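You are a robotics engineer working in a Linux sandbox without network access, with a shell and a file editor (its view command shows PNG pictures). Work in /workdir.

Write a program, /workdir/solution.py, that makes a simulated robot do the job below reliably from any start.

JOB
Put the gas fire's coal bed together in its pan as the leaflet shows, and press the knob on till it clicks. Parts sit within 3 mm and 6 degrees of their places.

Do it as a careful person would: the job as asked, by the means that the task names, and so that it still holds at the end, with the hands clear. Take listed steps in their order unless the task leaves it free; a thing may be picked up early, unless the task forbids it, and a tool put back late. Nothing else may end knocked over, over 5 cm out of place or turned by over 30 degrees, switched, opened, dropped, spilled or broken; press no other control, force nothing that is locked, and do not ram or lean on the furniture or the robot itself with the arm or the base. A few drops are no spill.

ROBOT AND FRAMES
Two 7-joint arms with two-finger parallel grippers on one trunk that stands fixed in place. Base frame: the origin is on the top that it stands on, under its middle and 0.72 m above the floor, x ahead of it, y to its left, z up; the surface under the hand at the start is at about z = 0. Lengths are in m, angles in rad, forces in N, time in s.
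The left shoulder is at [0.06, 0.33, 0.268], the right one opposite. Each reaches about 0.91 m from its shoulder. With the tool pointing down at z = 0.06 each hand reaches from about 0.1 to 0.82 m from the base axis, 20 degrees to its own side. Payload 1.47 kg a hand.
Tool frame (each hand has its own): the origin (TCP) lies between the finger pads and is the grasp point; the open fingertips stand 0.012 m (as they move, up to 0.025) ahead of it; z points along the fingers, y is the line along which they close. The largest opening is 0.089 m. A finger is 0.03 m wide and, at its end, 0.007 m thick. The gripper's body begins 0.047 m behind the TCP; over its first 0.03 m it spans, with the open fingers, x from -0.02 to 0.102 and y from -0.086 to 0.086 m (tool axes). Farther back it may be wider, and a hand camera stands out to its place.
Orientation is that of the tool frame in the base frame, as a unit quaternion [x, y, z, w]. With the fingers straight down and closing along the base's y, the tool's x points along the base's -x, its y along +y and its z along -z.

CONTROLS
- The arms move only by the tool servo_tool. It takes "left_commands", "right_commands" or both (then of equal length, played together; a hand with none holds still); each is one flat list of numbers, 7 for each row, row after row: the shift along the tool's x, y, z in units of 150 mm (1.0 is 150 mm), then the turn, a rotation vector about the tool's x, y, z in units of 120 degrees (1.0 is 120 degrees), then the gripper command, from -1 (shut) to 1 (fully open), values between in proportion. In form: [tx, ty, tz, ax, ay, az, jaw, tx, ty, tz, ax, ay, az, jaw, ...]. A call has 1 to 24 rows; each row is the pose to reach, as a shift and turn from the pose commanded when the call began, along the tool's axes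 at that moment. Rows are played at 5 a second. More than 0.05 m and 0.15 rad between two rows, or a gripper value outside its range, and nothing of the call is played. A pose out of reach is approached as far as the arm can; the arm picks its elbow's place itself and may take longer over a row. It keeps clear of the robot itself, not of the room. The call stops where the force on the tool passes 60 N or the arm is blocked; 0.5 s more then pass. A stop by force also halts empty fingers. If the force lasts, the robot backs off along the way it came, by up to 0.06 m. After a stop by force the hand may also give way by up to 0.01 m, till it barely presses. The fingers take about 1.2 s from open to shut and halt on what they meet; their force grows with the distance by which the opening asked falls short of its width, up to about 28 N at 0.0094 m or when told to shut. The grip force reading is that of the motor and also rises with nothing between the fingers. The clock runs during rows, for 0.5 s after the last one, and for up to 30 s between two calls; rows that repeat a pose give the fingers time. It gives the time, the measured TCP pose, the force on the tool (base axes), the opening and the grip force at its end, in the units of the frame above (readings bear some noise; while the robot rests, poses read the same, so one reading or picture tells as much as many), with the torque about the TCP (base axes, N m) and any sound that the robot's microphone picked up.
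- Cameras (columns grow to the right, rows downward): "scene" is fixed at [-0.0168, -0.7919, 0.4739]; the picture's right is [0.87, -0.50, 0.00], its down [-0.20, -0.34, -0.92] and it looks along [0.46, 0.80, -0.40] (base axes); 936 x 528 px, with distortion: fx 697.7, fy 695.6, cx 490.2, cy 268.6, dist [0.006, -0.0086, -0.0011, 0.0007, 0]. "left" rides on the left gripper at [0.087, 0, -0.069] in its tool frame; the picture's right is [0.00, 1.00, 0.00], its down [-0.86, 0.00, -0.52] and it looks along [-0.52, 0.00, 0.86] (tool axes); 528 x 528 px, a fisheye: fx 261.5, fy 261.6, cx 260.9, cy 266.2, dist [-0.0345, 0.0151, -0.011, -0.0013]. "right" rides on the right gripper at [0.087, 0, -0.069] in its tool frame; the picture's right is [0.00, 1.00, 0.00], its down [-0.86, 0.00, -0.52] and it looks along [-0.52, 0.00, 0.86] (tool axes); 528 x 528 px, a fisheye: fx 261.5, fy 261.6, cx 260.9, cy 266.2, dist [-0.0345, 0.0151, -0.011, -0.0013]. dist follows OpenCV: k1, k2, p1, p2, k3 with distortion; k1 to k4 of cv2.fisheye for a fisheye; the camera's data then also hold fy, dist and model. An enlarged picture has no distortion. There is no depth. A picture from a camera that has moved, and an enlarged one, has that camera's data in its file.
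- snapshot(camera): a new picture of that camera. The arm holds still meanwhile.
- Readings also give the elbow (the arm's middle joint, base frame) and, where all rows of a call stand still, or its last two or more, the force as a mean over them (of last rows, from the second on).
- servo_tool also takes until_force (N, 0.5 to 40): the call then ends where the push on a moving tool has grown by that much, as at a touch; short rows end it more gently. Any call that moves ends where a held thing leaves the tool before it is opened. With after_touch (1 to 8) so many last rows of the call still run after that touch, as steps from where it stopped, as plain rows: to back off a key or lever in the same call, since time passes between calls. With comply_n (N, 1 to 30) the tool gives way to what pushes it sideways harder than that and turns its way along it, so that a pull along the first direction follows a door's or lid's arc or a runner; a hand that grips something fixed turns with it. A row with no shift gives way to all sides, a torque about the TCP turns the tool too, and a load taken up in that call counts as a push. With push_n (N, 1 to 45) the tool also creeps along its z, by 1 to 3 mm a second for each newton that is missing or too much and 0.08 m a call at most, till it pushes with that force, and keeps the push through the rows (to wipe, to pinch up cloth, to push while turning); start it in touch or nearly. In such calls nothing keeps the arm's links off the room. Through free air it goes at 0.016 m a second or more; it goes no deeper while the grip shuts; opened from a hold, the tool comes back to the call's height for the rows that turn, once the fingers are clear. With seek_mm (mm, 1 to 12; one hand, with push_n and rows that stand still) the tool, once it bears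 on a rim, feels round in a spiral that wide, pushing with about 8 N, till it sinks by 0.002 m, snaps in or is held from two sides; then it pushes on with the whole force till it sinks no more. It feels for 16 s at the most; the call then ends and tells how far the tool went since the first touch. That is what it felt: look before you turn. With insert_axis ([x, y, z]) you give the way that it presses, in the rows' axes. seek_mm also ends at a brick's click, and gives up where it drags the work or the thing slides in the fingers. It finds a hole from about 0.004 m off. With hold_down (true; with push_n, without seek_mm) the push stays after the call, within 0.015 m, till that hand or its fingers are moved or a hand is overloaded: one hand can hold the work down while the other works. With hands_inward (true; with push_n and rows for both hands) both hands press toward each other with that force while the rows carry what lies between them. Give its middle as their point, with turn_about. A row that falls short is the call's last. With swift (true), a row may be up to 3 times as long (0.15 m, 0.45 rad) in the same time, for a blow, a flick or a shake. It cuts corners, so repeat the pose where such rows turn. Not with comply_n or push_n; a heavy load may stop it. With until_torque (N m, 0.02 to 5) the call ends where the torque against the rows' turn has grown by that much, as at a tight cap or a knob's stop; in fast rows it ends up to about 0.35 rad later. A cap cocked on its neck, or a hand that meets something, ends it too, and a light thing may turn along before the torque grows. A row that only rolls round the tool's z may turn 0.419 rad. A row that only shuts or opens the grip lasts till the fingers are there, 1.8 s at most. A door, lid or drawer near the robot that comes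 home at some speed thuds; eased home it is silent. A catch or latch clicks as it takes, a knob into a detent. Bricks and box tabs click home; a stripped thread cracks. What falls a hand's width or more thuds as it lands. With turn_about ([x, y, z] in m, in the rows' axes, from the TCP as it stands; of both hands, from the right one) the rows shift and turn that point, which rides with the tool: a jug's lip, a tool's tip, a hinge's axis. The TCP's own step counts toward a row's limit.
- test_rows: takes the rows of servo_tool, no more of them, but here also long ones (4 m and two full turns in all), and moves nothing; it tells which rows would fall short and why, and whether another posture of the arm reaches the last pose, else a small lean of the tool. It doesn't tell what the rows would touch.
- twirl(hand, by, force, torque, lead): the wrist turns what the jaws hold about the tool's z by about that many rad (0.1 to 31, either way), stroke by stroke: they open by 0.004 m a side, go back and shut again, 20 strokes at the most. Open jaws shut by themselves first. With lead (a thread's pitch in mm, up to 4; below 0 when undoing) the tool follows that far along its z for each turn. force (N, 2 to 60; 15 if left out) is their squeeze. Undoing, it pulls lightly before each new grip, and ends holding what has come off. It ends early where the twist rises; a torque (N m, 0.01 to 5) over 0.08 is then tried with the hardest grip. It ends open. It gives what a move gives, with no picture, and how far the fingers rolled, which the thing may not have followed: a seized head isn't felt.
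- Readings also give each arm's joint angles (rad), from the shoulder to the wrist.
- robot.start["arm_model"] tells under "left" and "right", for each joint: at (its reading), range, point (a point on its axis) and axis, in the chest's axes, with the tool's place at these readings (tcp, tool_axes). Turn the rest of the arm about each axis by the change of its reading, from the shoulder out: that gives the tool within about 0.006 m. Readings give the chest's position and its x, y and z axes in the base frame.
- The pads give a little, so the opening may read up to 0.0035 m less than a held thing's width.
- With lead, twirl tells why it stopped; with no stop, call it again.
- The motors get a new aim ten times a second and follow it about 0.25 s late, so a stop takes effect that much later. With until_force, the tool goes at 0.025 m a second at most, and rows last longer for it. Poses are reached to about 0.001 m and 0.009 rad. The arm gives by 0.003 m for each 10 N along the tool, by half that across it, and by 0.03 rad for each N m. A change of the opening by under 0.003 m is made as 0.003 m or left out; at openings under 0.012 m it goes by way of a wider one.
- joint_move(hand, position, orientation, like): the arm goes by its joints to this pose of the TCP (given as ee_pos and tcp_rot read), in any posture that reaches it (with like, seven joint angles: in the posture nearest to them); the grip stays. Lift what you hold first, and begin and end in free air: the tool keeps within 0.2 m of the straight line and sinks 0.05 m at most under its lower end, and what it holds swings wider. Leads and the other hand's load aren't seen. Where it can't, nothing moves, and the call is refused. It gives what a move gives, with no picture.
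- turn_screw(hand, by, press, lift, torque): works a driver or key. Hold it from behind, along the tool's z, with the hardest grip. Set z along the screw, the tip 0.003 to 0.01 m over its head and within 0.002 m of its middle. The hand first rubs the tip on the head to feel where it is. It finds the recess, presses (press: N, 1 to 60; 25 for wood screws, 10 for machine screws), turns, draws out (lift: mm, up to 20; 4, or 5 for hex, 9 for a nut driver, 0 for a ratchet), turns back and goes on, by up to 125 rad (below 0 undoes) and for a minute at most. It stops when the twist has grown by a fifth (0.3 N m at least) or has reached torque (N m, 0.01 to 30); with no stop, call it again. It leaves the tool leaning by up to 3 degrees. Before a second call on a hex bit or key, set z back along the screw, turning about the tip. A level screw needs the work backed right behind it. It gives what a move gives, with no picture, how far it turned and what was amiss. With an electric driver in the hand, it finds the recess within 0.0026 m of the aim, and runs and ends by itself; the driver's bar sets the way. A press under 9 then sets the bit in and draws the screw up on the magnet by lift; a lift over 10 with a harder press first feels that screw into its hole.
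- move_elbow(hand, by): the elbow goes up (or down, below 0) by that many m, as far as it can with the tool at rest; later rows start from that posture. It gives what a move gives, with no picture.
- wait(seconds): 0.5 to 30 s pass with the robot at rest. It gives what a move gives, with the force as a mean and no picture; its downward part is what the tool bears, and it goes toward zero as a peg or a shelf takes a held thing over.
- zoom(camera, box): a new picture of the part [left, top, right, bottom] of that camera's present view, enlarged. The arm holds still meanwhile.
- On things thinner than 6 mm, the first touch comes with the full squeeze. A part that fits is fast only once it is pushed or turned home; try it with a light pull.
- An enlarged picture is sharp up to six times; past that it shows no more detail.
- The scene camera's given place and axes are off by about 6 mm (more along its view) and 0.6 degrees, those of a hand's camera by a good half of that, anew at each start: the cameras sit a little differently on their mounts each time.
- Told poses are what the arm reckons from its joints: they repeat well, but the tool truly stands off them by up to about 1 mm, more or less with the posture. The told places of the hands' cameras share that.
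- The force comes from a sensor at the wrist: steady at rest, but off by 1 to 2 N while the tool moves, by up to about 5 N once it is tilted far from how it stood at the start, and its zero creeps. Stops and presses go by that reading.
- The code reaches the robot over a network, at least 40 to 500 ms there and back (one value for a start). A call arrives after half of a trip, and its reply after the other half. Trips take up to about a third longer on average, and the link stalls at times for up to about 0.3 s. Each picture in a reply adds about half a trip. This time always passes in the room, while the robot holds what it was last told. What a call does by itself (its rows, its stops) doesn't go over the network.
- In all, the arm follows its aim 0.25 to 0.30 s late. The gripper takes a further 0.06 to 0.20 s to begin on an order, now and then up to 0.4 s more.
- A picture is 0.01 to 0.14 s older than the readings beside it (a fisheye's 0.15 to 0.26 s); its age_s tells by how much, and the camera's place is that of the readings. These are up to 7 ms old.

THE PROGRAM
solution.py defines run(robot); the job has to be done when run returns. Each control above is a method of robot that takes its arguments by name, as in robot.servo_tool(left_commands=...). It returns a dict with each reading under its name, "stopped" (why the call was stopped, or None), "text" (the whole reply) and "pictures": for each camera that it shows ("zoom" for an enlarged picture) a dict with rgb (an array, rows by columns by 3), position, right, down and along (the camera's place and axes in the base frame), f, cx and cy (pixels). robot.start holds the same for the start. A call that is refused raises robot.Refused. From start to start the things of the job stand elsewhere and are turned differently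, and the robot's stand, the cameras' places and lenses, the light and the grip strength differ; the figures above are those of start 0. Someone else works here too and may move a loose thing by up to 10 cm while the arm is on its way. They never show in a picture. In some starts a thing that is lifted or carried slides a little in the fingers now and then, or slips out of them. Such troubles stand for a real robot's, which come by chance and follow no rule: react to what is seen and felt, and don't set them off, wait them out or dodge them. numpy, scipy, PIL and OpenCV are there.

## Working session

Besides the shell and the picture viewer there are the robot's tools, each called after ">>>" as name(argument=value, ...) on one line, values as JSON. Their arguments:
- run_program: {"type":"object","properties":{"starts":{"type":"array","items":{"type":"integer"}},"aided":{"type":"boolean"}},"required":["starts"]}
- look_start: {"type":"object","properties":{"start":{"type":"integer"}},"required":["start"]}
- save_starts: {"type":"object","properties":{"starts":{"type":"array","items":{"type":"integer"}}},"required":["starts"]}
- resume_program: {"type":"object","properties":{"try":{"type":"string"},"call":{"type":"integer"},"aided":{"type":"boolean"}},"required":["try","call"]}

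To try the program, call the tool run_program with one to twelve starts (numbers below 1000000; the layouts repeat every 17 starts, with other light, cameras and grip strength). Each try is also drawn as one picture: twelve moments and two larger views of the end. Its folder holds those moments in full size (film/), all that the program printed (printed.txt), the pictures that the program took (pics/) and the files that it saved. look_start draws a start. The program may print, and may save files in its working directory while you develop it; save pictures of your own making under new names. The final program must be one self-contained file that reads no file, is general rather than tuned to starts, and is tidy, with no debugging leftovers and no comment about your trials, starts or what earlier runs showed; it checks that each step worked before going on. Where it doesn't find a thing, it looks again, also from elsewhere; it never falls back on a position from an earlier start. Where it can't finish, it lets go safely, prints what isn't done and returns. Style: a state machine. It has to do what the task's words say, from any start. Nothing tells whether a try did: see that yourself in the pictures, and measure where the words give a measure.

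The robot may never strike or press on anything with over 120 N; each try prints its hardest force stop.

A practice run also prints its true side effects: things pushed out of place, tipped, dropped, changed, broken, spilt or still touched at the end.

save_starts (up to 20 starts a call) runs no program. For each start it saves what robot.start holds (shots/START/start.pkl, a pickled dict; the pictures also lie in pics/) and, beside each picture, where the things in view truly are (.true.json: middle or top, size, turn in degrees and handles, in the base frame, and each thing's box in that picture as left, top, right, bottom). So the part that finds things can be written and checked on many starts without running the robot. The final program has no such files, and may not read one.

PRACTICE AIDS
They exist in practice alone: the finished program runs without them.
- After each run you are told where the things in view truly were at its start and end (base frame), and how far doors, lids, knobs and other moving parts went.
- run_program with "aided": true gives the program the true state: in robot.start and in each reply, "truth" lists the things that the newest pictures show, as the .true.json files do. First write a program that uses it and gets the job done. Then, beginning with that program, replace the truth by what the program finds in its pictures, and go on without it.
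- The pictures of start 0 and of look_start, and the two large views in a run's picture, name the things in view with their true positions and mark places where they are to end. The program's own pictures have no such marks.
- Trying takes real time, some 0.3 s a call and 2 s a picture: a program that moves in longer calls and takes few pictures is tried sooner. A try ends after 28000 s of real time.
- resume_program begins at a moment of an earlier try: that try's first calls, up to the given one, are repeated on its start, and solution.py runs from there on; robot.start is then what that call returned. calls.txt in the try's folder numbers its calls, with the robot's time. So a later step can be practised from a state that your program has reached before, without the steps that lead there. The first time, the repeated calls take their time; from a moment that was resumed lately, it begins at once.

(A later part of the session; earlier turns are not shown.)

```bash
cd /workdir && cat src/g_scene.py
```

```text
# ---------------------------------------------------------------- what is known, and looking for the rest

LEVELS = (0.0, 0.034, 0.07)

# Places to look from, for either arm: radius, bearing, outward tilt and twist.
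SURVEYS = ([(0.36, bearing, 0.0, -1.3) for bearing in (0.75, 0.0, -0.75)],
           [(0.25, bearing, 0.0, 0.0) for bearing in (-1.1, 0.0, 1.1)] + [(0.46, 0.5, 0.0, 0.0), (0.46, -0.4, 0.0, 0.0)],
           [(0.32, bearing, 0.5, 0.0) for bearing in (0.7, 0.0, -0.7)])


@functools.lru_cache(maxsize=14)
def overhead_of(view, height):
    return Overhead(view, height)


class Scene:
    """The things found so far, and the moves of the arms that serve to look at them."""

    def __init__(self, arms):
        self.arms, self.active = arms, arms[0]
        self.robot_parts = [Thing(COLUMN, pose((*arm.shoulder[:2], 0))) for arm in arms] + [Thing(MAST, pose())]
        self.things, self.seated, self.strayed, self.ruled_out = [], [], [], []
        self.pan, self.table, self.ground, self.beyond = None, 0.0, None, []
        self.on_table = [thing.middle[:2] for thing in self.robot_parts]

    def of_kind(self, kind):
        return [thing for thing in self.things if thing.kind is kind]

    def loose_parts(self):
        return [thing for thing in self.things if thing.kind.depth and thing not in self.seated]

    def others(self, thing):
        return [other for other in self.things + self.robot_parts + self.beyond if other is not thing]

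    def forget(self, part):
        """Note that a part is not where it was."""
        self.things.remove(part)
        self.strayed.append(part)

    def partner(self, arm):
        return self.arms[arm is self.arms[0]]

    def around(self, arm, thing):
        """The other things, with the other hand."""
        partner = self.partner(arm)
        return self.others(thing) + [hand_at(partner.tool, partner.opening)]

    def over_table(self, points):
        """Which points lie between things that stand on the table, and so are on it too."""
        sides = ConvexHull(self.on_table).equations
        return (points[..., :2] @ sides[:, :2].T + sides[:, 2]).max(axis=-1) < 0.001

    def table_grid(self):
        grid = np.array(list(itertools.product(np.arange(0.1, 0.7, 0.03), np.arange(-1.0, 1.0, 0.03))))
        return grid[self.over_table(grid)]

    def hemmed_in(self, part):
        """Whether a part stands between an arm's column and the pan, where the laid bed would keep the hand off it."""
        by_column = clearance(part.middle[None], self.robot_parts) < 0.06
        return by_column and self.pan.gap(part.surface) < 0.12 and part.kind not in HOLDERS

    # -- moving about

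    def ways(self, arm, end):
        """Ways to a pose round all known things."""
        points = whole_hand(max(arm.opening, arm.order))
        if arm.load:
            points = np.vstack([points, Thing(arm.load.kind, arm.in_hand).surface])
        lowest = CRUISE if not arm.load and apart(arm.aim, end)[0] > 0.12 else 0.0
        return routes(arm, arm.aim, end, points, self.around(arm, arm.load), self.table, lowest)

    def travel(self, arm, end):
        """Go to a pose by the first way that the arm can follow. Tells whether the tool got there."""
        return next((arm.play(poses) for poses in self.ways(arm, end) if arm.can_follow(poses)), False)

    def park(self, arm):
        if apart(arm.aim, arm.parked)[0] > 0.01 and not self.travel(arm, arm.parked):
            radius, bearing, *_, twist = arm.polar(arm.aim)
            aloft = arm.placed([np.clip(radius, 0.26, 0.42), bearing, arm.parked[2, 3], 0, 0, twist / 2])
            if not self.travel(arm, aloft):
                arm.play(next(self.ways(arm, aloft), line(arm.aim, raised(arm.aim, 0.1))), until_force=15)
        strange = np.abs(np.array(arm.read("joint angles")) - PARKED_JOINTS).max() > 1.2
        if (strange or apart(arm.aim, arm.parked)[0] > 0.01) and arm.aim[2, 3] > 0.3:
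            arm.unwind()

    def use(self, arm):
        """Make room for an arm."""
        self.park(self.partner(arm))
        self.active = arm

    def look_at(self, target, distance, heading, slant=False):
        """A view down on a point by the handier arm, or None."""
        def bother(arm):
            return np.linalg.norm(target[:2] - arm.shoulder[:2]) + (0.0 if arm is self.active else 0.35)

        for arm in sorted(self.arms, key=bother):
            for T in viewpoints(arm, target, distance, self.others(None), heading, slant)[:3]:
                self.use(arm)
                if self.travel(arm, T):
                    return arm.look()
        return None

    def look_round(self, target, distance, turns, slant=False):
        """Views on a point from several sides."""
        views = (self.look_at(target, distance, self.active.polar(pose(target))[1] + turn, slant) for turn in turns)
        return [view for view in views if view]

    def survey(self, arm, stations):
        self.use(arm)
        arm.order = FULL_OPENING
        poses = [arm.placed([radius, arm.side * bearing, 0.34, 0, -tilt, arm.side * twist])
                 for radius, bearing, tilt, twist in stations]
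        return [arm.look() for T in poses if self.travel(arm, T)]

    # -- finding

    def find_table_edges(self, views):
        overheads = [overhead_of(view, self.table) for view in views]
        edges = [table_edge(overheads, self.table, side) for side in (1, -1)]
        self.beyond = [Thing(BEYOND, edge) for edge in edges if edge is not None]

    def within_reach(self, points):
        distances = [np.linalg.norm(points[:, :2] - arm.shoulder[:2], axis=1) for arm in self.arms]
        return (np.min(distances, axis=0) < 0.75) & (points[:, 0] > -0.05)

    def belongs(self, views, thing):
        """From 0 to 1: how far the top round a thing looks like the top that the pan stands on."""
        if self.ground is None or not thing.kind.depth and thing.kind not in (RACK, STAND):
            return 1.0
        if self.pan.gap(thing.middle[None]) < thing.kind.radius + 0.05:
            return 1.0
        colours = colours_around(views, thing, self.table)
        return min(1.0, 0.3 + 2 * likeness(colours, [self.ground]).mean()) if len(colours) else 0.5

    def fits_in(self, thing):
        return not any(collide(thing, other) for other in self.others(thing))

    def floats(self, thing):
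        return min(thing.kind.lowest(thing.pose) - self.table, clearance(thing.surface, self.others(thing))) > 0.015

    def seeds(self, views, kind, near, fallen):
        """Rough poses at which single views seem to show a thing of a kind besides the known ones."""
        known = self.others(None)

        def free(points):
            ok = self.within_reach(points)
            if near is not None:
                ok &= np.linalg.norm(points[:, :2] - near[:2], axis=1) < 0.22
            for other in known:
                ok &= other.kind.shape.depth_of(apply(inv(other.pose), points)) < 0.002
            return ok

        def rough(rests, count):
            plane = self.table + (0.2 if kind is LEAFLET else 0.0)
            return [(view, guess) for view in views for rest in rests
                    for guess in overhead_of(view, plane).candidates(kind, raised(rest, self.table), free, count)]

        spread = RESTING if self.pan else RESTING * (1, 1, 5, 1, 1, 1)
        standing = raised(kind.lies[0], HOLDER_FLOOR if kind in HOLDERS else 0.0)
        seeds = [refine([view], guess, known, spread) for view, guess in rough([standing], 4)]
        if fallen:
            lying = rough([raised(lie, level) for lie in kind.lies for level in LEVELS], 2)
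            lying.sort(key=lambda pair: -pair[1].score)
            seeds += [refine([view], guess, known, LOOSE, (10, 6, 3, 2)) for view, guess in lying[:48]]
        seeds.sort(key=lambda thing: -thing.score)
        holder, places = HOLDERS.get(kind, (None, ()))
        holders = [thing for thing in self.things + self.ruled_out if thing.kind is holder]
        return [Thing(kind, thing.pose @ place) for thing in holders for place in places] + seeds

    def guesses(self, views, kind, near=None, fallen=False):
        """Things of a kind that the views together seem to show, the likeliest first."""
        spread = LOOSE if fallen else RESTING if self.pan else RESTING * (1, 1, 5, 1, 1, 1)
        tried, found = [], []
        for seed in self.seeds(views, kind, near, fallen):
            showing = [view for view in views if in_sight(view, seed)]
            if showing and len(tried) < 14 and not any(alike(seed, other) for other in tried + self.ruled_out):
                tried.append(seed)
                thing = refine(showing, seed, self.others(None), spread, (10, 6, 3, 1.5) if fallen else (6, 3, 1.5))
                thing.score *= self.belongs(showing, thing) * (0.5 if fallen and self.floats(thing) else 1.0)
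                if thing.score > FAINT and self.fits_in(thing):
                    found.append(thing)
        centre = self.pan.middle if self.pan else np.zeros(3)
        return sorted(found, key=lambda thing: 0.6 * max(0.5, np.linalg.norm(thing.middle - centre)) - thing.score)

    def closer(self, guess):
        """A thing as near views from several sides show it, in whatever way it lies."""
        kind, others, distance = guess.kind, self.others(guess), 0.07 + guess.kind.radius
        views = self.look_round(guess.middle, distance, (1.0, -1.0))
        if not views:
            return guess
        starts = spun(settled(guess, self.table), 18 if kind is COAL else 2)
        if not kind.turns:
            starts += spun(Thing(kind, pose(guess.middle - kind.middle)), len(starts))
        thing = best_of(views, starts, others, RESTING * (1, 1, 2, 1, 1, 1), (10, 5, 3, 1.5))
        thing = lengthwise(views, thing, others, RESTING)
        if kind.depth and (thing.score < PLAIN or lean_of(thing.pose) > 0.01):
            views += self.look_round(thing.middle, distance, (-1.9, 0.0, 1.9), slant=True)
            thing = refine(views, thing, others, RESTING, (3, 1.5))
            lying = best_of(views, [guess, thing], others, LOOSE, (8, 4, 2, 1.5))
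            lying = lengthwise(views, lying, others, LOOSE) if kind.turns else tumbled(views, lying, others)
            if lying.score > 1.08 * thing.score:
                thing = lying
        thing = settled(rolled_right(views, thing, others), self.table)
        thing.score *= self.belongs(views, thing)
        return thing

    def find(self, kind, views, near=None, fallen=False):
        """Look for one more thing of a kind in these views, and from close by where they leave doubt."""
        large, holder = kind in (PAN, LEAFLET), kind in (RACK, STAND)
        guesses = self.guesses(views, kind, near, fallen)
        fresh = (guess for guess in guesses if not any(alike(guess, other, 0.02, 0.3) for other in self.ruled_out))
        for guess in itertools.islice(fresh, 1 if holder else 3):
            thing = guess if large or (guess.score > SURE and not fallen) else self.closer(guess)
            thing = thing if large else settled(thing, self.table)
            if thing.score > (FAIR if large else GOOD) and self.fits_in(thing):
                self.things.append(thing)
                self.add_holder(thing, views)
                if not holder:
                    self.on_table.append(thing.middle[:2])
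                return thing
            self.ruled_out.append(guess)
        return None

    def add_holder(self, part, views):
        """Note the holder in which a part stands, if it isn't known yet."""
        holder, places = HOLDERS.get(part.kind, (None, ()))
        if holder and lean_of(part.pose) < 0.05 and clearance(part.pose[None, :3, 3], self.of_kind(holder)) > 0:
            starts = [Thing(holder, holder.resting(part.pose @ inv(place), self.table)) for place in places]
            thing = best_of([view for view in views if in_sight(view, part)] or views, starts, self.things)
            if thing.score > FAIR and self.fits_in(thing):
                self.things.append(thing)

    def review(self, views, near):
        """Bring the loose things round a point up to date, and forget the parts that are there no more."""
        gone = []
        for thing in self.of_kind(RACK) + self.of_kind(STAND) + self.loose_parts():
            showing = [view for view in views if in_sight(view, thing)]
            if showing and np.linalg.norm((thing.middle - near)[:2]) < 0.3 + thing.kind.radius:
                seen = refine(showing, thing, self.others(thing), RESTING, (10, 5, 3, 1.5), 0.6)
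                if seen.score > GOOD:
                    thing.pose = settled(seen, self.table).pose
                elif thing.kind.depth and seen.score < FAIR:
                    gone.append(thing)
        self.things = [thing for thing in self.things if thing not in gone]
        self.strayed += [part for part in gone if not self.find(part.kind, views, part.middle)]
        self.ruled_out = []

    def hunt(self, kind, near=None):
        """Look for a thing of a kind afresh: round a point if one is given, then all over the table."""
        self.ruled_out, fallen = [], kind.depth > 0
        if near is not None:
            views = self.look_round(np.r_[near[:2], self.table], 0.22, (1.0, 0.0, -1.0))
            self.review(views, near)
            if thing := self.find(kind, views, near, fallen):
                return thing
        for stations in SURVEYS:
            for arm in (self.active, self.partner(self.active)):
                if thing := self.find(kind, self.survey(arm, stations), None, fallen):
                    return thing
        return None

    # -- the pan

    def calibrate(self, arm):
        """Look at the pan from three sides to learn how the hand's camera sits. Gives the views if that worked."""
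        self.use(arm)
        radius, bearing = arm.polar(self.pan.pose)[:2]
        views = []
        for twist, tilt_x, tilt_y, distance in ((-1.5, -0.3, 0, 0.27), (1.5, 0.3, 0, 0.27), (0, 0, -0.25, 0.19)):
            over = arm.placed([radius, bearing, self.table, tilt_x, tilt_y, twist]) @ pose((-0.04, 0, -distance))
            polar = arm.polar(over)
            polar[0] = max(polar[0], 0.2)
            while polar[0] > 0.2 and (arm.stretch(arm.placed(polar)) > ARM_LONGEST - 0.04 or clearance(
                    apply(arm.placed(polar), whole_hand(FULL_OPENING)), self.others(None)) < CLEAR):
                polar[0] -= 0.01
            if self.travel(arm, arm.placed(polar)):
                views.append(arm.look())
        if len(views) < 2:
            return []
        correction, pan = calibrate(views, self.pan, self.others(self.pan))
        if pan.score < GOOD:
            return []
        arm.mount, self.pan.pose, self.table = arm.mount @ correction, pan.pose, pan.pose[2, 3]
        self.ground = (np.median(colours_around(views, pan, self.table), axis=0), (0.45, 0.15, 0.05))
        return views

    def shift_pan(self, where):
        for thing in self.seated:
            thing.pose = where @ inv(self.pan.pose) @ thing.pose
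        self.pan.pose = where

    def follow_pan(self, views):
        """Bring the pan's pose up to date from near views. Tells whether they show it about where it was."""
        level = Thing(PAN, flat(*self.pan.pose[:2, 3], self.table, yaw_of(self.pan.pose)))
        pan = refine(views, level, self.others(self.pan), PAN_DRIFT, (4, 2, 1.5), 0.0)
        if pan.score < GOOD:
            starts = [Thing(PAN, shifted(level.pose, step)) for step in ring(10, 0, n=6)]
            pushed = best_of(views, starts, self.others(self.pan), RESTING, (10, 5, 3, 1.5), 0.0)
            if pushed.score > max(FAIR, 1.25 * pan.score):
                pan = pushed
        if pan.score > FAINT:
            self.shift_pan(pan.pose)
        return pan.score > FAINT

    def find_pan_again(self):
        """Look whether the pan is still at its place, and for it elsewhere if not. Tells whether it was found."""
        if self.follow_pan(self.look_round(self.pan.middle, 0.2, (1.0, -1.0))):
            return True
        known = [self.pan] + self.seated
        self.things = [thing for thing in self.things if thing not in known]
        found = self.hunt(PAN, self.pan.middle)
        self.things = known + [thing for thing in self.things if thing is not found]
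        if found:
            self.shift_pan(found.pose)
        return found is not None

    # -- checking

    def recheck(self, view, thing):
        """Bring a thing's pose up to date from a near view. Tells whether it is still about there."""
        upright = lean_of(thing.pose) < 0.01
        starts = spun(thing) if thing.kind is COAL and upright else [thing]
        spread = RESTING * (0.5, 0.5, 0.15, 1, 1, 0.5) if upright else LOOSE * 0.35
        others = self.around(view.arm, thing)
        seen = lengthwise([view], best_of([view], starts, others, spread), others, spread)
        if seen.score > FAIR:
            thing.pose = settled(seen, self.table).pose
        return seen.score > FAIR

    def sits(self, thing, foot):
        """Look whether a part is in its seat, given in the pan's frame, and note where it is."""
        kind, others, views = thing.kind, self.others(thing), []
        heading = yaw_of(self.active.aim)
        for turn in (0.8, -0.8, 2.4):
            view = self.look_at(apply(self.pan.pose @ foot, kind.middle), 0.06 + 0.7 * kind.radius, heading + turn)
            if not view:
                continue
            views.append(view)
            self.follow_pan(views)
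            seat = self.pan.pose @ foot
            inside = refine(views, Thing(kind, seat), others, IN_SEAT, (3, 2, 1.5))
            starts = [thing, inside] + [Thing(kind, raised(seat, share * kind.depth)) for share in (0.5, 1)]
            free = lengthwise(views, best_of(views, starts, others, LOOSE * 0.6, (6, 3, 2, 1.5)), others, LOOSE * 0.6)
            seen = rolled_right(views, inside if inside.score > 0.9 * free.score else free, others)
            thing.pose, thing.score = seen.pose, seen.score
            if seen.score > (0.6 if kind is COAL else FAIR) and in_place(seen, seat):
                return True
        seen = self.closer(thing)
        thing.pose, thing.score = seen.pose, seen.score
        return seen.score > GOOD and in_place(seen, self.pan.pose @ foot)
```

```bash
cd /workdir && cat src/h_job.py
```

```text
# ---------------------------------------------------------------- the job

MOST_ATTEMPTS = 14
LIFT, HOVER, MOST_SLIDE = 0.015, 0.010, 0.008
KNOB_PUSH = 45

# Where to try, from the seat's middle in the pan's frame, while a part lands on the seat's rim.
PROBES = 1.2 * MM * np.array([(0, 0, 0), (0, 0, 0), (0, 1, 0), (0, -1, 0), (1, 0, 0), (-1, 0, 0),
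                              (1, 1, 0), (-1, -1, 0), (1, -1, 0), (-1, 1, 0)])


class Job:
    """The state machine. Each state is a method that gives the next one, or None at the end."""

    def __init__(self, robot):
        self.robot, readings = robot, dict(robot.start)
        self.arms = [Arm(robot, readings, name) for name in ("left", "right")]
        self.scene = Scene(self.arms)
        self.views = []
        self.placed = [None] * len(STEPS)
        self.attempts = collections.Counter()
        self.step = None                    # the step that the part in work is for; None if it is put aside
        self.pick = self.goal = self.origin = None
        self.carries = self.misses = 0
        self.inspected = True
        self.trouble = ""

    def run(self):
        state = self.start
        while state:
            try:
                state = state()
            except self.robot.Refused as refusal:
                state = self.report if self.trouble else self.fail(f"the robot refused a call ({refusal})")

    def fail(self, trouble):
        self.trouble = trouble
        return self.finish

    @property
    def arm(self):
        return self.pick.arm

    @property
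    def part(self):
        return self.pick.thing

    @property
    def clicked(self):
        return any("snap" in sound or "click" in sound for arm in self.arms for sound in arm.heard)

    # -- getting to know the table

    def start(self):
        for arm in self.arms:
            arm.move(raised(arm.aim, max(0.0, 0.33 - arm.aim[2, 3])))
        for arm in sorted(self.arms, key=lambda arm: -arm.side * arm.polar(arm.aim)[1]):
            self.scene.park(arm)
        return self.find_pan

    def find_pan(self):
        scene = self.scene
        for arm in self.arms:
            views = scene.survey(arm, SURVEYS[0]) or [arm.look()]
            arm.mount = mount_by_fingers(views)
            self.views += views
        best = max(self.views, key=lambda view: max((pan.score for pan in scene.guesses([view], PAN)), default=0))
        scene.pan = scene.find(PAN, [best]) or scene.hunt(PAN)
        if not scene.pan:
            return self.fail("the pan was not found")
        scene.table = scene.pan.pose[2, 3]
        if not scene.find(LEAFLET, self.views):
            scene.hunt(LEAFLET)
        return self.calibrate

    def calibrate(self):
        views = [view for arm in self.arms[::-1] for view in self.scene.calibrate(arm) or self.scene.calibrate(arm)]
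        self.views += views
        return self.take_stock if views else self.fail("the cameras got no good view of the pan")

    def take_stock(self):
        scene, parts = self.scene, [kind for kind, _ in STEPS]
        for leaflet in scene.of_kind(LEAFLET):
            leaflet.pose = refine([v for v in self.views if in_sight(v, leaflet)] or self.views, leaflet, []).pose
        scene.find_table_edges(self.views)
        for kind in parts[:2] + [STAND, RACK] + parts[2:]:
            scene.find(kind, self.views)
        for kind in parts:
            if len(scene.of_kind(kind)) < parts.count(kind):
                scene.hunt(kind)
        return self.choose

    # -- choosing

    def foot(self, step):
        """A step's seat in the pan's frame. A coal goes midway between its place and the hole under it."""
        kind, foot = STEPS[step]
        for support in self.scene.of_kind(SUPPORT) if kind is COAL else ():
            own = inv(self.scene.pan.pose) @ support.pose
            offsets = (apply(own, [(x, 0, 0) for x in HOLES]) - foot[:3, 3]) * (1, 1, 0)
            foot = shifted(foot, min(offsets, key=np.linalg.norm) / 2)
        return foot

    def seat(self, step):
        return None if step is None else self.scene.pan.pose @ self.foot(step)

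    def options(self, step):
        """Series of moves that serve a step, in the order to try them; each with the step, or None if it makes room."""
        scene, kind, seat = self.scene, STEPS[step][0], self.seat(step)
        loose, entering = scene.loose_parts(), [Thing(kind, raised(seat, height)) for height in (0.0, 0.025)]
        wanted = [part for part in loose if part.kind is kind]
        blocking = [part for part in loose if clearance(part.surface, entering) < 0.003]
        groups = []
        if step == 0 and self.attempts[step] <= 4:
            groups.append(([part for part in loose if part not in wanted and scene.hemmed_in(part)], None))
        if len(blocking) > 1 or any(part not in wanted for part in blocking):
            groups.append((blocking, None))
        groups += [([part for part in blocking if part in wanted], step),
                   ([part for part in wanted if scene.pan.gap(part.surface) < 0.02], step), (wanted, step)]
        for (group, purpose), tight in itertools.product(groups, (False, True)):
            yield moves(scene, group, self.seat(purpose), tight), purpose
        for part in wanted:
            yield Planner(scene, part, None).shoves(), None
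        near_by = [part for part in loose if clearance(part.surface, wanted + entering) < 0.035]
        yield moves(scene, [part for part in near_by if part not in wanted] or near_by, None), None

    def choose(self):
        scene = self.scene
        if scene.strayed:
            return self.seek
        if not self.inspected:
            return self.inspect
        if all(self.placed):
            return self.finish if self.clicked and self.attempts["press"] else self.press
        step = self.placed.index(None)
        kind = STEPS[step][0]
        self.attempts[step] += 1
        if self.attempts[step] > MOST_ATTEMPTS:
            return self.fail(f"the {kind.name} would not go into its place")
        if not any(thing.kind is kind for thing in scene.loose_parts()):
            return self.choose if scene.hunt(kind) else self.fail(f"no {kind.name} was found")
        for series, self.step in self.options(step):
            for self.pick, self.goal in series:
                scene.use(self.arm)
                if self.feasible():
                    return self.approach
        self.attempts["stuck", step] += 1
        if self.attempts["stuck", step] > 2:
            return self.fail(f"there is no way to take the {kind.name} to its place")
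        scene.forget(next(part for part in scene.loose_parts() if part.kind is kind))
        return self.seek

    def feasible(self):
        """Ask the robot whether the arm can go to the part and on to the goal."""
        arm, scene, hand = self.arm, self.scene, whole_hand(self.pick.opening)
        pick, place = self.part.pose @ self.pick.grip.tool, self.goal.place @ self.pick.grip.tool
        rise = self.part.kind.depth + LIFT
        lifted = arm.lifted(pick, rise)
        there = next(routes(arm, arm.aim, backed(pick, LOOK_BACK), hand, scene.others(None), scene.table, CRUISE), None)
        if self.goal.way == "shove":
            return there and arm.can_follow(there, [pick, place], [backed(place, LOOK_BACK)])
        over = next(routes(arm, lifted, raised(place, rise), hand, scene.others(self.part), scene.table), None)
        return there and over and arm.can_follow(there, [pick, lifted], over, [place])

    # -- taking a part

    def come_near(self, pick):
        pick.arm.order = pick.opening
        return self.scene.travel(pick.arm, backed(pick.thing.pose @ pick.grip.tool, LOOK_BACK))

    def back_off(self, arm):
        arm.move(backed(arm.aim, LOOK_BACK), 0.02)

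    def take(self, pick):
        """Go in and close the fingers on a part. Tells whether they hold it; if not, the hand has backed off."""
        _, thing, arm, grip, opening = pick
        expected, target = Thing(thing.kind, thing.pose), thing.pose @ grip.tool
        arm.move(backed(target, LOOK_BACK - 0.01))
        if arm.move(target, 0.005, until_force=10) and self.scene.recheck(arm.look(), thing):
            if alike(thing, expected, 0.004, 0.1):
                arm.grip(0.0)
                if abs(arm.opening - grip.width) < 0.006:
                    arm.load, arm.gripped, arm.slide = thing, inv(grip.tool), np.zeros(6)
                    return True
                arm.grip(opening)
        self.back_off(arm)
        return False

    def let_go(self, arm):
        if arm.load:
            arm.load.pose, arm.load = arm.tool @ arm.in_hand, None
        arm.grip(arm.opening + ROOM_TO_RELEASE + 0.002)
        self.back_off(arm)

    def watch_part(self):
        """Look how the held part sits in the fingers. Gives the view, or None if they are empty."""
        arm, part = self.arm, self.part
        view = arm.look()
        if not arm.holding:
            return None
        slide, part.score = sighted_in_hand(view, part.kind, arm.gripped, arm.slide)
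        if part.score > FAINT:
            arm.slide = slide
        part.pose = view.tool @ arm.in_hand
        return view

    def approach(self):
        planned = Thing(self.part.kind, self.part.pose)
        if not self.come_near(self.pick):
            self.scene.park(self.arm)
            return self.choose
        if not self.scene.recheck(self.arm.look(), self.part):
            return self.look_again
        if not alike(self.part, planned, 0.006, 0.12) or apart(self.part.pose, planned.pose)[1] > 0.25:
            return self.choose
        return self.shove if self.goal.way == "shove" else self.grasp

    def shove(self):
        """Push a part that can't be gripped gently to where there is more room."""
        arm, start = self.arm, backed(self.arm.aim, -LOOK_BACK)
        arm.grip(0.0)
        if arm.move(start, 0.005, until_force=6):
            arm.move(self.goal.place @ self.pick.grip.tool, 0.005, until_force=6)
            self.part.pose = shifted(self.part.pose, arm.tool[:3, 3] - start[:3, 3])
        self.back_off(arm)
        return self.locate

    def grasp(self):
        return self.lift if self.take(self.pick) else self.locate

    def lift(self):
        arm = self.arm
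        for each in self.arms:
            each.heard.clear()
        self.origin, self.carries = self.part.pose, 0
        if not arm.move(arm.lifted(arm.aim, self.part.kind.depth + LIFT), 0.008, until_force=20) and arm.holding:
            return self.put_down
        if not self.watch_part():
            return self.lost
        return self.carry if arm.slide[2] < MOST_SLIDE else self.put_back

    def put_back(self):
        """The part has slid toward the fingertips: put it back to take it anew, if it goes back to its place."""
        arm = self.arm
        arm.move(self.tool_for(self.origin, -0.008), 0.002, until_force=4)
        if arm.holding and arm.tool[2, 3] - self.tool_for(self.origin)[2, 3] > 0.005:
            return self.retreat
        self.let_go(arm)
        return self.locate

    # -- carrying it

    def tool_for(self, place, height=0.0):
        """The tool's pose with the held part so far above a place."""
        return raised(place @ inv(self.arm.in_hand), height)

    def carry(self):
        arm, kind = self.arm, self.part.kind
        self.carries += 1
        seat = self.seat(self.step) if self.carries <= 4 else None
        grip = Grip(inv(arm.in_hand), self.pick.grip.width, 0.0)
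        ways = {"seat": (kind.depth + 0.025, self.align), "hand": (0.0, self.hand_over), "table": (0.025, self.set_down)}
        for self.goal in Planner(self.scene, self.part, seat, tight=True).goals(arm, grip):
            height, state = ways[self.goal.way]
            if self.scene.travel(arm, self.tool_for(self.goal.place, height)):
                self.goal, self.misses = self.goal._replace(place=inv(self.scene.pan.pose) @ self.goal.place), 0
                return state
            if not self.watch_part():
                return self.lost
        return self.put_down

    def hand_over(self):
        scene, giver, taking = self.scene, self.arm, self.goal.taker
        if not self.watch_part():
            return self.lost
        if self.come_near(taking) and self.watch_part() and scene.recheck(taking.arm.look(), self.part):
            if self.take(taking):
                self.let_go(giver)
                self.pick = taking
        scene.use(self.arm)
        return self.carry if self.watch_part() else self.lost

    def set_down(self):
        if not self.watch_part():
            return self.lost
        lowest = self.part.kind.lowest(self.part.pose)
        self.arm.move(raised(self.arm.aim, self.scene.table - lowest - 0.01), 0.003, until_force=4)
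        self.let_go(self.arm)
        return self.locate

    def lower_to_touch(self, arm):
        arm.move(raised(arm.aim, self.scene.table - arm.aim[2, 3]), 0.005, until_force=5)
        self.let_go(arm)

    def put_down(self):
        """Put the part down where it is."""
        self.lower_to_touch(self.arm)
        self.inspected = False
        return self.locate

    # -- seating it

    def seated_tool(self, height=0.0):
        return self.tool_for(self.scene.pan.pose @ shifted(self.goal.place, PROBES[self.misses]), height)

    def align(self):
        arm = self.arm
        for _ in range(4):
            view = self.watch_part()
            if not view:
                return self.lost
            if not self.scene.follow_pan([view]):
                self.step, self.inspected = None, False
                return self.carry
            hover = self.seated_tool(self.part.kind.depth + HOVER)
            distance, angle = apart(hover, arm.tool)
            if not arm.move(hover, 0.006, until_force=8):
                return self.retreat
            if distance < 0.003 and angle < 0.025:
                break
        return self.insert

    def retreat(self):
        self.arm.move(raised(self.arm.aim, 0.02), 0.01)
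        return self.carry if self.watch_part() else self.lost

    def insert(self):
        arm, depth = self.arm, self.part.kind.depth
        arm.move(self.seated_tool(depth + 0.004), 0.005, until_force=6)
        arm.move(self.seated_tool(-0.01), 0.002, until_force=6)
        if not arm.holding:
            return self.lost
        if arm.tool[2, 3] - self.seated_tool()[2, 3] < 0.5 * depth:
            return self.release
        if self.misses == len(PROBES) - 1:
            self.step = None
            return self.retreat
        self.misses += 1
        arm.move(raised(arm.aim, HOVER), 0.01)
        return self.align

    def release(self):
        self.let_go(self.arm)
        return self.check

    def check(self):
        """Turned as it was put in, the part has to be at the very place of its step."""
        foot = shifted(self.goal.place, STEPS[self.step][1][:3, 3] - self.goal.place[:3, 3])
        if not self.scene.sits(self.part, foot):
            return self.choose if self.part.score > GOOD else self.look_again
        self.placed[self.step] = self.part
        self.scene.seated.append(self.part)
        return self.choose

    # -- finding a part again

    def lost(self):
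        self.let_go(self.arm)
        self.inspected &= self.scene.pan.gap(self.part.middle[None]) > 0.15
        return self.look_again

    def locate(self):
        scene, part = self.scene, self.part
        seen = scene.closer(part)
        if seen.score < GOOD:
            return self.look_again
        part.pose = seen.pose
        return self.choose

    def look_again(self):
        self.scene.forget(self.part)
        return self.seek

    def seek(self):
        part = self.scene.strayed.pop(0)
        self.attempts["seek"] += 1
        if self.attempts["seek"] > 2 * MOST_ATTEMPTS or not self.scene.hunt(part.kind, part.middle):
            return self.fail(f"the {part.kind.name} was not found again")
        return self.choose

    # -- the end

    def press(self):
        """Push the knob home with shut fingers. They give way sideways, for it binds under a side load."""
        scene, knob = self.scene, self.placed[-1]
        self.attempts["press"] += 1
        if self.attempts["press"] > 4:
            return self.fail("the knob did not click")
        for _, _, arm, grip, _ in presses(scene, knob)[:8]:
            scene.use(arm)
            arm.order, T = 0.0, knob.pose @ grip.tool
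            if scene.travel(arm, raised(T, 0.02)):
                arm.grip(0.0)
                arm.move(raised(T, -0.008), 0.003, until_force=6)
                for push, rows in ((KNOB_PUSH, 20), (1, 12)):
                    arm.play([arm.aim] * rows, push_n=push, comply_n=2)
                arm.move(raised(T, 0.04), 0.02)
                break
        self.inspected = False
        return self.choose

    def inspect(self):
        """Look at each part that was put in; one that has left its seat is to be put in again."""
        scene, self.inspected = self.scene, True
        if not scene.find_pan_again():
            return self.fail("the pan was not found again")
        for step, thing in enumerate(self.placed):
            if not thing or (thing.kind is KNOB and self.clicked):
                continue
            own, place = inv(scene.pan.pose) @ thing.pose, STEPS[step][1]
            foot = min(same_places(thing.kind, place), key=lambda foot: apart(foot, own)[1])
            if not scene.sits(thing, flat(*place[:3, 3], yaw_of(foot if thing.kind.turns else own))):
                self.placed[step] = None
                scene.seated.remove(thing)
                if thing.score < GOOD:
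                    scene.forget(thing)
        return self.choose

    def finish(self):
        for arm in (self.scene.active, self.scene.partner(self.scene.active)):
            if arm.holding:
                self.lower_to_touch(arm)
            self.scene.park(arm)
        return self.report

    def report(self):
        undone = [kind.name for (kind, _), thing in zip(STEPS, self.placed) if not thing]
        if not undone and self.clicked and not self.trouble:
            print("The coal bed is laid and the knob has clicked on.")
            return None
        print(f"Not finished: {self.trouble}. Not in place: {', '.join(undone) or 'nothing'}.",
              f"The knob has {'' if self.clicked and self.placed[-1] else 'not '}clicked on.")
        return None
```

```bash
cd /workdir && ls runs | tail -12; ls runs/038_start178; grep -n -E "DROP|STOPPED|HUNT|CHOSE|END|travel failed|REFUSED|joint_move" runs/038_start178/dev.txt | cut -c1-200 | tail -70
```

```text
037_start167
037_start168
038_start170
038_start171
038_start172
038_start173
038_start174
038_start175
038_start176
038_start177
038_start178
038_start179
calls.txt
dev.txt
film
film.png
log.pkl
pics
printed.txt
solution.py
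139:    HUNT side cheek side cheek 0.77 at [ 339. -315.   67.] lean 1 err [-0.1  0.1 -1.1] tilt 1/0 dyaw 0
140:CHOSE side cheek right step 3 cost 2.8 lean 1 width 0.014 open 0.034
159:CHOSE brass fret right step 4 cost 1.5 lean 12 width 0.010 open 0.030
178:CHOSE moulded coal right step 5 cost 0.0 lean 0 width 0.046 open 0.066
186:    DROP moulded coal row 2 of 21 at [ 435. -193.   92.] call 449
187:      travel failed right [0.4  0.35 0.14 0.01 0.   0.44] [ 0.55  0.87  0.13 -0.02 -0.02 -1.19] call 452
196:      STOPPED call 482 stopped in row 19 (right hand): the force on the tool passed its limit at 78 N (the readings are fro
197:      travel failed right [ 0.64  0.09  0.15  0.03 -0.04  0.98] [0.64 0.09 0.11 0.   0.   0.96] call 482
198:      STOPPED call 488 stopped in row 10 (right hand): the force on the tool passed its limit at 87 N (the readings are fro
199:      travel failed right [ 0.62  0.12  0.16  0.23 -0.19  0.31] [ 0.67  0.22  0.13  0.29  0.09 -1.27] call 488
201:    HUNT moulded coal moulded coal 0.91 at [ 735. -216.   15.] lean 0 err [-0.5  0.  -1.4] tilt 0/0 dyaw -0
218:CHOSE moulded coal right step 5 cost 0.2 lean 0 width 0.046 open 0.066
241:CHOSE moulded coal left step 6 cost 1.1 lean 0 width 0.046 open 0.066
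262:CHOSE moulded coal right step 7 cost 1.9 lean 0 width 0.046 open 0.066
264:      STOPPED call 604 stopped in row 9 (right hand): the force on the tool passed its limit at 89 N (the readings are from
265:      travel failed right [ 0.64  0.17  0.31 -0.02 -0.13  1.29] [ 0.68  0.17  0.1  -0.    0.    1.31] call 604
266:      travel failed right [ 0.4  -0.69  0.35 -0.02 -0.02  0.35] [ 0.3  -1.    0.34  0.    0.    0.  ] call 606
267:      joint_move right 609 None
268:CHOSE moulded coal right step 7 cost 1.9 lean 0 width 0.046 open 0.066
270:      STOPPED call 613 stopped in row 9 (right hand): the force on the tool passed its limit at 88 N (the readings are from
271:      travel failed right [ 0.64  0.17  0.31 -0.01 -0.13  1.3 ] [ 0.68  0.17  0.1  -0.    0.    1.31] call 613
272:      travel failed right [ 0.39 -0.69  0.35 -0.02 -0.02  0.35] [ 0.3  -1.    0.34  0.    0.    0.  ] call 615
273:      joint_move right 618 None
274:CHOSE moulded coal right step 7 cost 1.9 lean 0 width 0.046 open 0.066
276:      STOPPED call 622 stopped in row 8 (right hand): the force on the tool passed its limit at 60 N (the readings are from
277:      travel failed right [ 0.63  0.17  0.32  0.   -0.02  1.31] [ 0.68  0.17  0.1  -0.    0.    1.31] call 622
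278:CHOSE moulded coal right step 7 cost 1.9 lean 0 width 0.046 open 0.066
280:      STOPPED call 629 stopped in row 8 (right hand): the force on the tool passed its limit at 60 N (the readings are from
281:      travel failed right [ 0.63  0.17  0.32  0.   -0.    1.3 ] [ 0.68  0.17  0.1  -0.    0.    1.31] call 629
282:CHOSE moulded coal right step 7 cost 1.9 lean 0 width 0.046 open 0.066
284:      STOPPED call 636 stopped in row 9 (right hand): the force on the tool passed its limit at 88 N (the readings are from
285:      travel failed right [ 0.64  0.17  0.32 -0.01 -0.13  1.29] [ 0.68  0.17  0.1  -0.    0.    1.31] call 636
286:CHOSE moulded coal right step 7 cost 1.9 lean 0 width 0.046 open 0.066
288:      STOPPED call 643 stopped in row 9 (right hand): the force on the tool passed its limit at 90 N (the readings are from
289:      travel failed right [ 0.64  0.17  0.32 -0.01 -0.13  1.29] [ 0.68  0.17  0.1  -0.    0.    1.31] call 643
290:CHOSE moulded coal right step 7 cost 1.9 lean 0 width 0.046 open 0.066
292:      STOPPED call 650 stopped in row 9 (right hand): the force on the tool passed its limit at 89 N (the readings are from
293:      travel failed right [ 0.64  0.17  0.32 -0.01 -0.11  1.29] [ 0.68  0.17  0.1  -0.    0.    1.31] call 650
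294:CHOSE moulded coal right step 7 cost 1.9 lean 0 width 0.046 open 0.066
296:      STOPPED call 657 stopped in row 9 (right hand): the force on the tool passed its limit at 87 N (the readings are from
297:      travel failed right [ 0.64  0.17  0.32 -0.   -0.13  1.3 ] [ 0.68  0.17  0.1  -0.    0.    1.31] call 657
298:      travel failed right [ 0.39 -0.69  0.35 -0.02 -0.02  0.35] [ 0.3  -1.    0.34  0.    0.    0.  ] call 659
299:      joint_move right 662 None
300:CHOSE moulded coal right step 7 cost 1.9 lean 0 width 0.046 open 0.066
302:      STOPPED call 666 stopped in row 9 (right hand): the force on the tool passed its limit at 88 N (the readings are from
303:      travel failed right [ 0.64  0.17  0.31 -0.01 -0.12  1.29] [ 0.68  0.17  0.1  -0.    0.    1.31] call 666
304:      travel failed right [ 0.39 -0.68  0.35 -0.02 -0.02  0.35] [ 0.3  -1.    0.34  0.    0.    0.  ] call 668
305:      joint_move right 671 None
306:CHOSE moulded coal right step 7 cost 1.9 lean 0 width 0.046 open 0.066
308:      STOPPED call 675 stopped in row 9 (right hand): the force on the tool passed its limit at 84 N (the readings are from
309:      travel failed right [ 0.64  0.17  0.32 -0.01 -0.12  1.3 ] [ 0.68  0.17  0.1  -0.    0.    1.31] call 675
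310:      travel failed right [ 0.39 -0.69  0.35 -0.02 -0.01  0.35] [ 0.3  -1.    0.34  0.    0.    0.  ] call 677
311:      joint_move right 680 None
312:CHOSE moulded coal right step 7 cost 1.9 lean 0 width 0.046 open 0.066
314:      STOPPED call 684 stopped in row 9 (right hand): the force on the tool passed its limit at 83 N (the readings are from
315:      travel failed right [ 0.64  0.17  0.31 -0.01 -0.12  1.3 ] [ 0.68  0.17  0.1  -0.    0.    1.31] call 684
316:CHOSE moulded coal right step 7 cost 1.9 lean 0 width 0.046 open 0.066
318:      STOPPED call 691 stopped in row 9 (right hand): the force on the tool passed its limit at 84 N (the readings are from
319:      travel failed right [ 0.64  0.17  0.31 -0.01 -0.13  1.29] [ 0.68  0.17  0.1  -0.    0.    1.31] call 691
320:CHOSE moulded coal right step 7 cost 1.9 lean 0 width 0.046 open 0.066
322:      STOPPED call 698 stopped in row 9 (right hand): the force on the tool passed its limit at 90 N (the readings are from
323:      travel failed right [ 0.65  0.17  0.32 -0.02 -0.18  1.29] [ 0.68  0.17  0.1  -0.    0.    1.31] call 698
324:      travel failed right [ 0.39 -0.69  0.36 -0.04  0.01  0.35] [ 0.3  -1.    0.34  0.    0.    0.  ] call 700
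325:      joint_move right 703 None
326:CHOSE moulded coal right step 7 cost 1.9 lean 0 width 0.046 open 0.066
328:      STOPPED call 707 stopped in row 9 (right hand): the force on the tool passed its limit at 105 N (the readings are fro
329:      travel failed right [ 0.64  0.17  0.31 -0.02 -0.17  1.29] [ 0.68  0.17  0.1  -0.    0.    1.31] call 707
330:      travel failed right [ 0.4  -0.68  0.36 -0.03 -0.    0.35] [ 0.3  -1.    0.34  0.    0.    0.  ] call 709
331:      joint_move right 712 None
334:END the moulded coal would not go into its place calls 712 pics 125 t 1256 cpu 312 elbows {'left': (0.462, 572), 'right': (0.4599, 313)} {'grasp': 10, 'insert': 8, 'lost': 2, 'look_again': 3, 'loc
```

```bash
cd /workdir && sed -n 178,266p runs/038_start178/dev.txt | cut -c1-220; grep -E "^ *(482|488|604|622|707)\b" runs/038_start178/calls.txt | cut -c1-600; cat runs/038_start178/printed.txt | tail
```

```text
CHOSE moulded coal right step 5 cost 0.0 lean 0 width 0.046 open 0.066
approach moulded coal call 435 t 733 cpu 202
    recheck True err [ 0.3 -0.1 -1.4] tilt 0/0 dyaw -1
grasp moulded coal call 439 t 744 cpu 202
    recheck True err [ 0.6  0.1 -1.4] tilt 0/0 dyaw -3
lift moulded coal call 444 t 752 cpu 202
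    held 0.96 slid [ 0.6  0.1 -1. ] [-0.6 -1.5 -0. ] err [ 0.3  0.9 -0. ] tilt 2/0 dyaw -1
carry moulded coal call 447 t 754 cpu 203
    DROP moulded coal row 2 of 21 at [ 435. -193.   92.] call 449
      travel failed right [0.4  0.35 0.14 0.01 0.   0.44] [ 0.55  0.87  0.13 -0.02 -0.02 -1.19] call 452
    not held 0.0
    GOAL seat 5.8 yaw -79 tilt 0
lost moulded coal call 454 t 761 cpu 203
    TRUTH [([0.472, -0.107, 0.017], [0.047, 0.047, 0.042], -79.0, 0), ([0.735, -0.216, 0.017], [0.047, 0.047, 0.042], -65.0, 0), ([0.554, -0.308, 0.017], [0.047, 0.047, 0.042], 84.0, 0)]
look_again moulded coal call 456 t 764 cpu 203
seek moulded coal call 456 t 764 cpu 203
    guesses moulded coal 3 []
    guesses moulded coal 3 [(0.74, [736, -214, 14], 1), (0.26, [465, -124, 58], 16), (0.26, [537, -301, 63], 9)]
      STOPPED call 482 stopped in row 19 (right hand): the force on the tool passed its limit at 78 N (the readings are fro
      travel failed right [ 0.64  0.09  0.15  0.03 -0.04  0.98] [0.64 0.09 0.11 0.   0.   0.96] call 482
      STOPPED call 488 stopped in row 10 (right hand): the force on the tool passed its limit at 87 N (the readings are fro
      travel failed right [ 0.62  0.12  0.16  0.23 -0.19  0.31] [ 0.67  0.22  0.13  0.29  0.09 -1.27] call 488
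    closer moulded coal 0.91 at [ 735. -216.   15.] lean 0 err [-0.5  0.  -1.4] tilt 0/0 dyaw -0 call 492
    HUNT moulded coal moulded coal 0.91 at [ 735. -216.   15.] lean 0 err [-0.5  0.  -1.4] tilt 0/0 dyaw -0
inspect call 492 t 806 cpu 211
    pan True 0.73 err [-0.1 -0.6 -1.6] tilt 0/0 dyaw 0
    pan True 0.83 err [-0.3 -0.7 -2. ] tilt 0/0 dyaw 0
    sits True burner plaque 0.95 [ 0.2 -0.3 -0.2] 0.0 deg err [ 0.2 -1.  -1.9] tilt 0/0 dyaw 0
    pan True 0.69 err [ 0.  -0.9 -1.3] tilt 0/0 dyaw 0
      holes 12.6 lean 0 views 1
      holes 0.0 lean 90 views 1
      holes 0.0 lean 180 views 1
      holes 0.0 lean 90 views 1
    sits True coal support 0.87 [-0.6  0.4 -0.6] 0.1 deg err [-0.6 -0.7 -1.6] tilt 0/0 dyaw 0
    pan True 0.72 err [ 0.3 -1.2 -2. ] tilt 0/0 dyaw 0
    sits True side cheek 0.82 [-0.1  0.9  0. ] 0.1 deg err [ 0.6 -0.8 -1.6] tilt 0/0 dyaw 0
    pan True 0.77 err [ 0.  -0.8 -1.9] tilt 0/0 dyaw 0
    sits True side cheek 0.82 [-0.2  0.  -0.1] 0.2 deg err [ 0.6 -0.6 -1.6] tilt 0/0 dyaw 1
    pan True 0.76 err [-0.  -0.4 -1.4] tilt 0/0 dyaw 0
    sits True brass fret 0.76 [-0.4  0.4 -1.1] 0.1 deg err [ 0.1  0.3 -1.5] tilt 0/0 dyaw 0
CHOSE moulded coal right step 5 cost 0.2 lean 0 width 0.046 open 0.066
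approach moulded coal call 522 t 840 cpu 218
    recheck True err [-0.1  0.2 -1.4] tilt 0/0 dyaw 1
grasp moulded coal call 528 t 857 cpu 219
    recheck True err [-0.2 -0.2 -1.4] tilt 0/0 dyaw -1
lift moulded coal call 533 t 865 cpu 219
    held 0.89 slid [ 1.9  0.1 -2.2] [-1.5  0.3 -0.7] err [ 0.4 -1.5  0.2] tilt 1/0 dyaw 2
carry moulded coal call 536 t 867 cpu 219
    GOAL seat 6.7 yaw -0 tilt 0
align moulded coal call 540 t 879 cpu 220
    held 0.88 slid [ 1.7  0.4 -2.6] [-0.5  2.1 -1. ] err [-1.1  0.8  0.4] tilt 2/2 dyaw 2
    pan True 0.89 err [ 0.3 -0.4 -1.9] tilt 0/0 dyaw 0
    held 0.83 slid [ 2.2  0.8 -2.3] [-0.6 -0.3  2.2] err [-0.4  1.   0.4] tilt 3/2 dyaw -2
    pan True 0.95 err [ 0.5 -0.4 -2.1] tilt 0/0 dyaw 0
    held 0.81 slid [ 2.1  0.5 -2.6] [ 0.1  0.3 -0.7] err [-0.5  1.   0.6] tilt 1/1 dyaw 1
    pan True 0.96 err [ 0.2 -0.4 -2. ] tilt 0/0 dyaw 0
    held 0.90 slid [ 2.5  0.7 -2.4] [ 0.2 -0.5  1.8] err [-1.   1.2  0.4] tilt 1/1 dyaw -1
    pan True 0.93 err [ 0.3 -0.3 -2. ] tilt 0/0 dyaw 0
insert moulded coal call 552 t 888 cpu 221
    -> release miss 0
check moulded coal call 556 t 894 cpu 221
    pan True 0.68 err [-0.5 -0.2  0.3] tilt 0/0 dyaw 0
    sits True moulded coal 0.94 [1.9 1.3 0.5] 0.0 deg err [0.7 0.  1.3] tilt 0/0 dyaw -1
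CHOSE moulded coal left step 6 cost 1.1 lean 0 width 0.046 open 0.066
approach moulded coal call 565 t 912 cpu 224
    recheck True err [ 0.1  0.5 -1.4] tilt 0/0 dyaw -1
grasp moulded coal call 570 t 923 cpu 224
    recheck True err [ 0.2 -0.1 -1.4] tilt 0/0 dyaw -0
lift moulded coal call 575 t 931 cpu 224
    held 0.96 slid [ 1.3  0.1 -1.5] [-0.   1.   0.3] err [ 0.3 -0.9  0.4] tilt 1/0 dyaw -0
carry moulded coal call 578 t 933 cpu 224
    GOAL seat 5.0 yaw 0 tilt 0
align moulded coal call 580 t 938 cpu 225
    held 0.90 slid [ 1.5 -0.1 -1.7] [0.1 1.  0.1] err [ 0.2 -1.4  0.5] tilt 0/1 dyaw -0
    pan True 0.59 err [ 0.  -0.5 -1.3] tilt 0/0 dyaw 0
    held 0.86 slid [ 1.5 -0.2 -1.9] [0.2 2.3 0.8] err [ 0.2 -1.8  0.7] tilt 1/1 dyaw -1
    pan True 0.59 err [-0.2 -1.7  0. ] tilt 0/0 dyaw 0
    held 0.83 slid [ 1.2 -0.  -1.8] [-0.1  3.3 -0.2] err [-0.2 -1.7  0.4] tilt 1/2 dyaw -0
    pan True 0.61 err [-0.2 -1.8 -0.3] tilt 0/0 dyaw 0
insert moulded coal call 589 t 945 cpu 225
    -> release miss 0
check moulded coal call 593 t 951 cpu 225
    pan True 0.62 err [-0.4 -1.  -0.2] tilt 0/0 dyaw 0
    sits True moulded coal 0.80 [-1.5 -0.7 -0. ] 0.0 deg err [-0.2  0.7  0.3] tilt 0/0 dyaw -1
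CHOSE moulded coal right step 7 cost 1.9 lean 0 width 0.046 open 0.066
approach moulded coal call 601 t 962 cpu 230
      STOPPED call 604 stopped in row 9 (right hand): the force on the tool passed its limit at 89 N (the readings are from
      travel failed right [ 0.64  0.17  0.31 -0.02 -0.13  1.29] [ 0.68  0.17  0.1  -0.    0.    1.31] call 604
      travel failed right [ 0.4  -0.69  0.35 -0.02 -0.02  0.35] [ 0.3  -1.    0.34  0.    0.    0.  ] call 606
482 795.7 s servo_tool
488 804.1 s servo_tool
604 974.3 s servo_tool
622 1017.5 s servo_tool
707 1248.1 s servo_tool
Not finished: the moulded coal would not go into its place. Not in place: moulded coal, valve knob. The knob has not clicked on.
```

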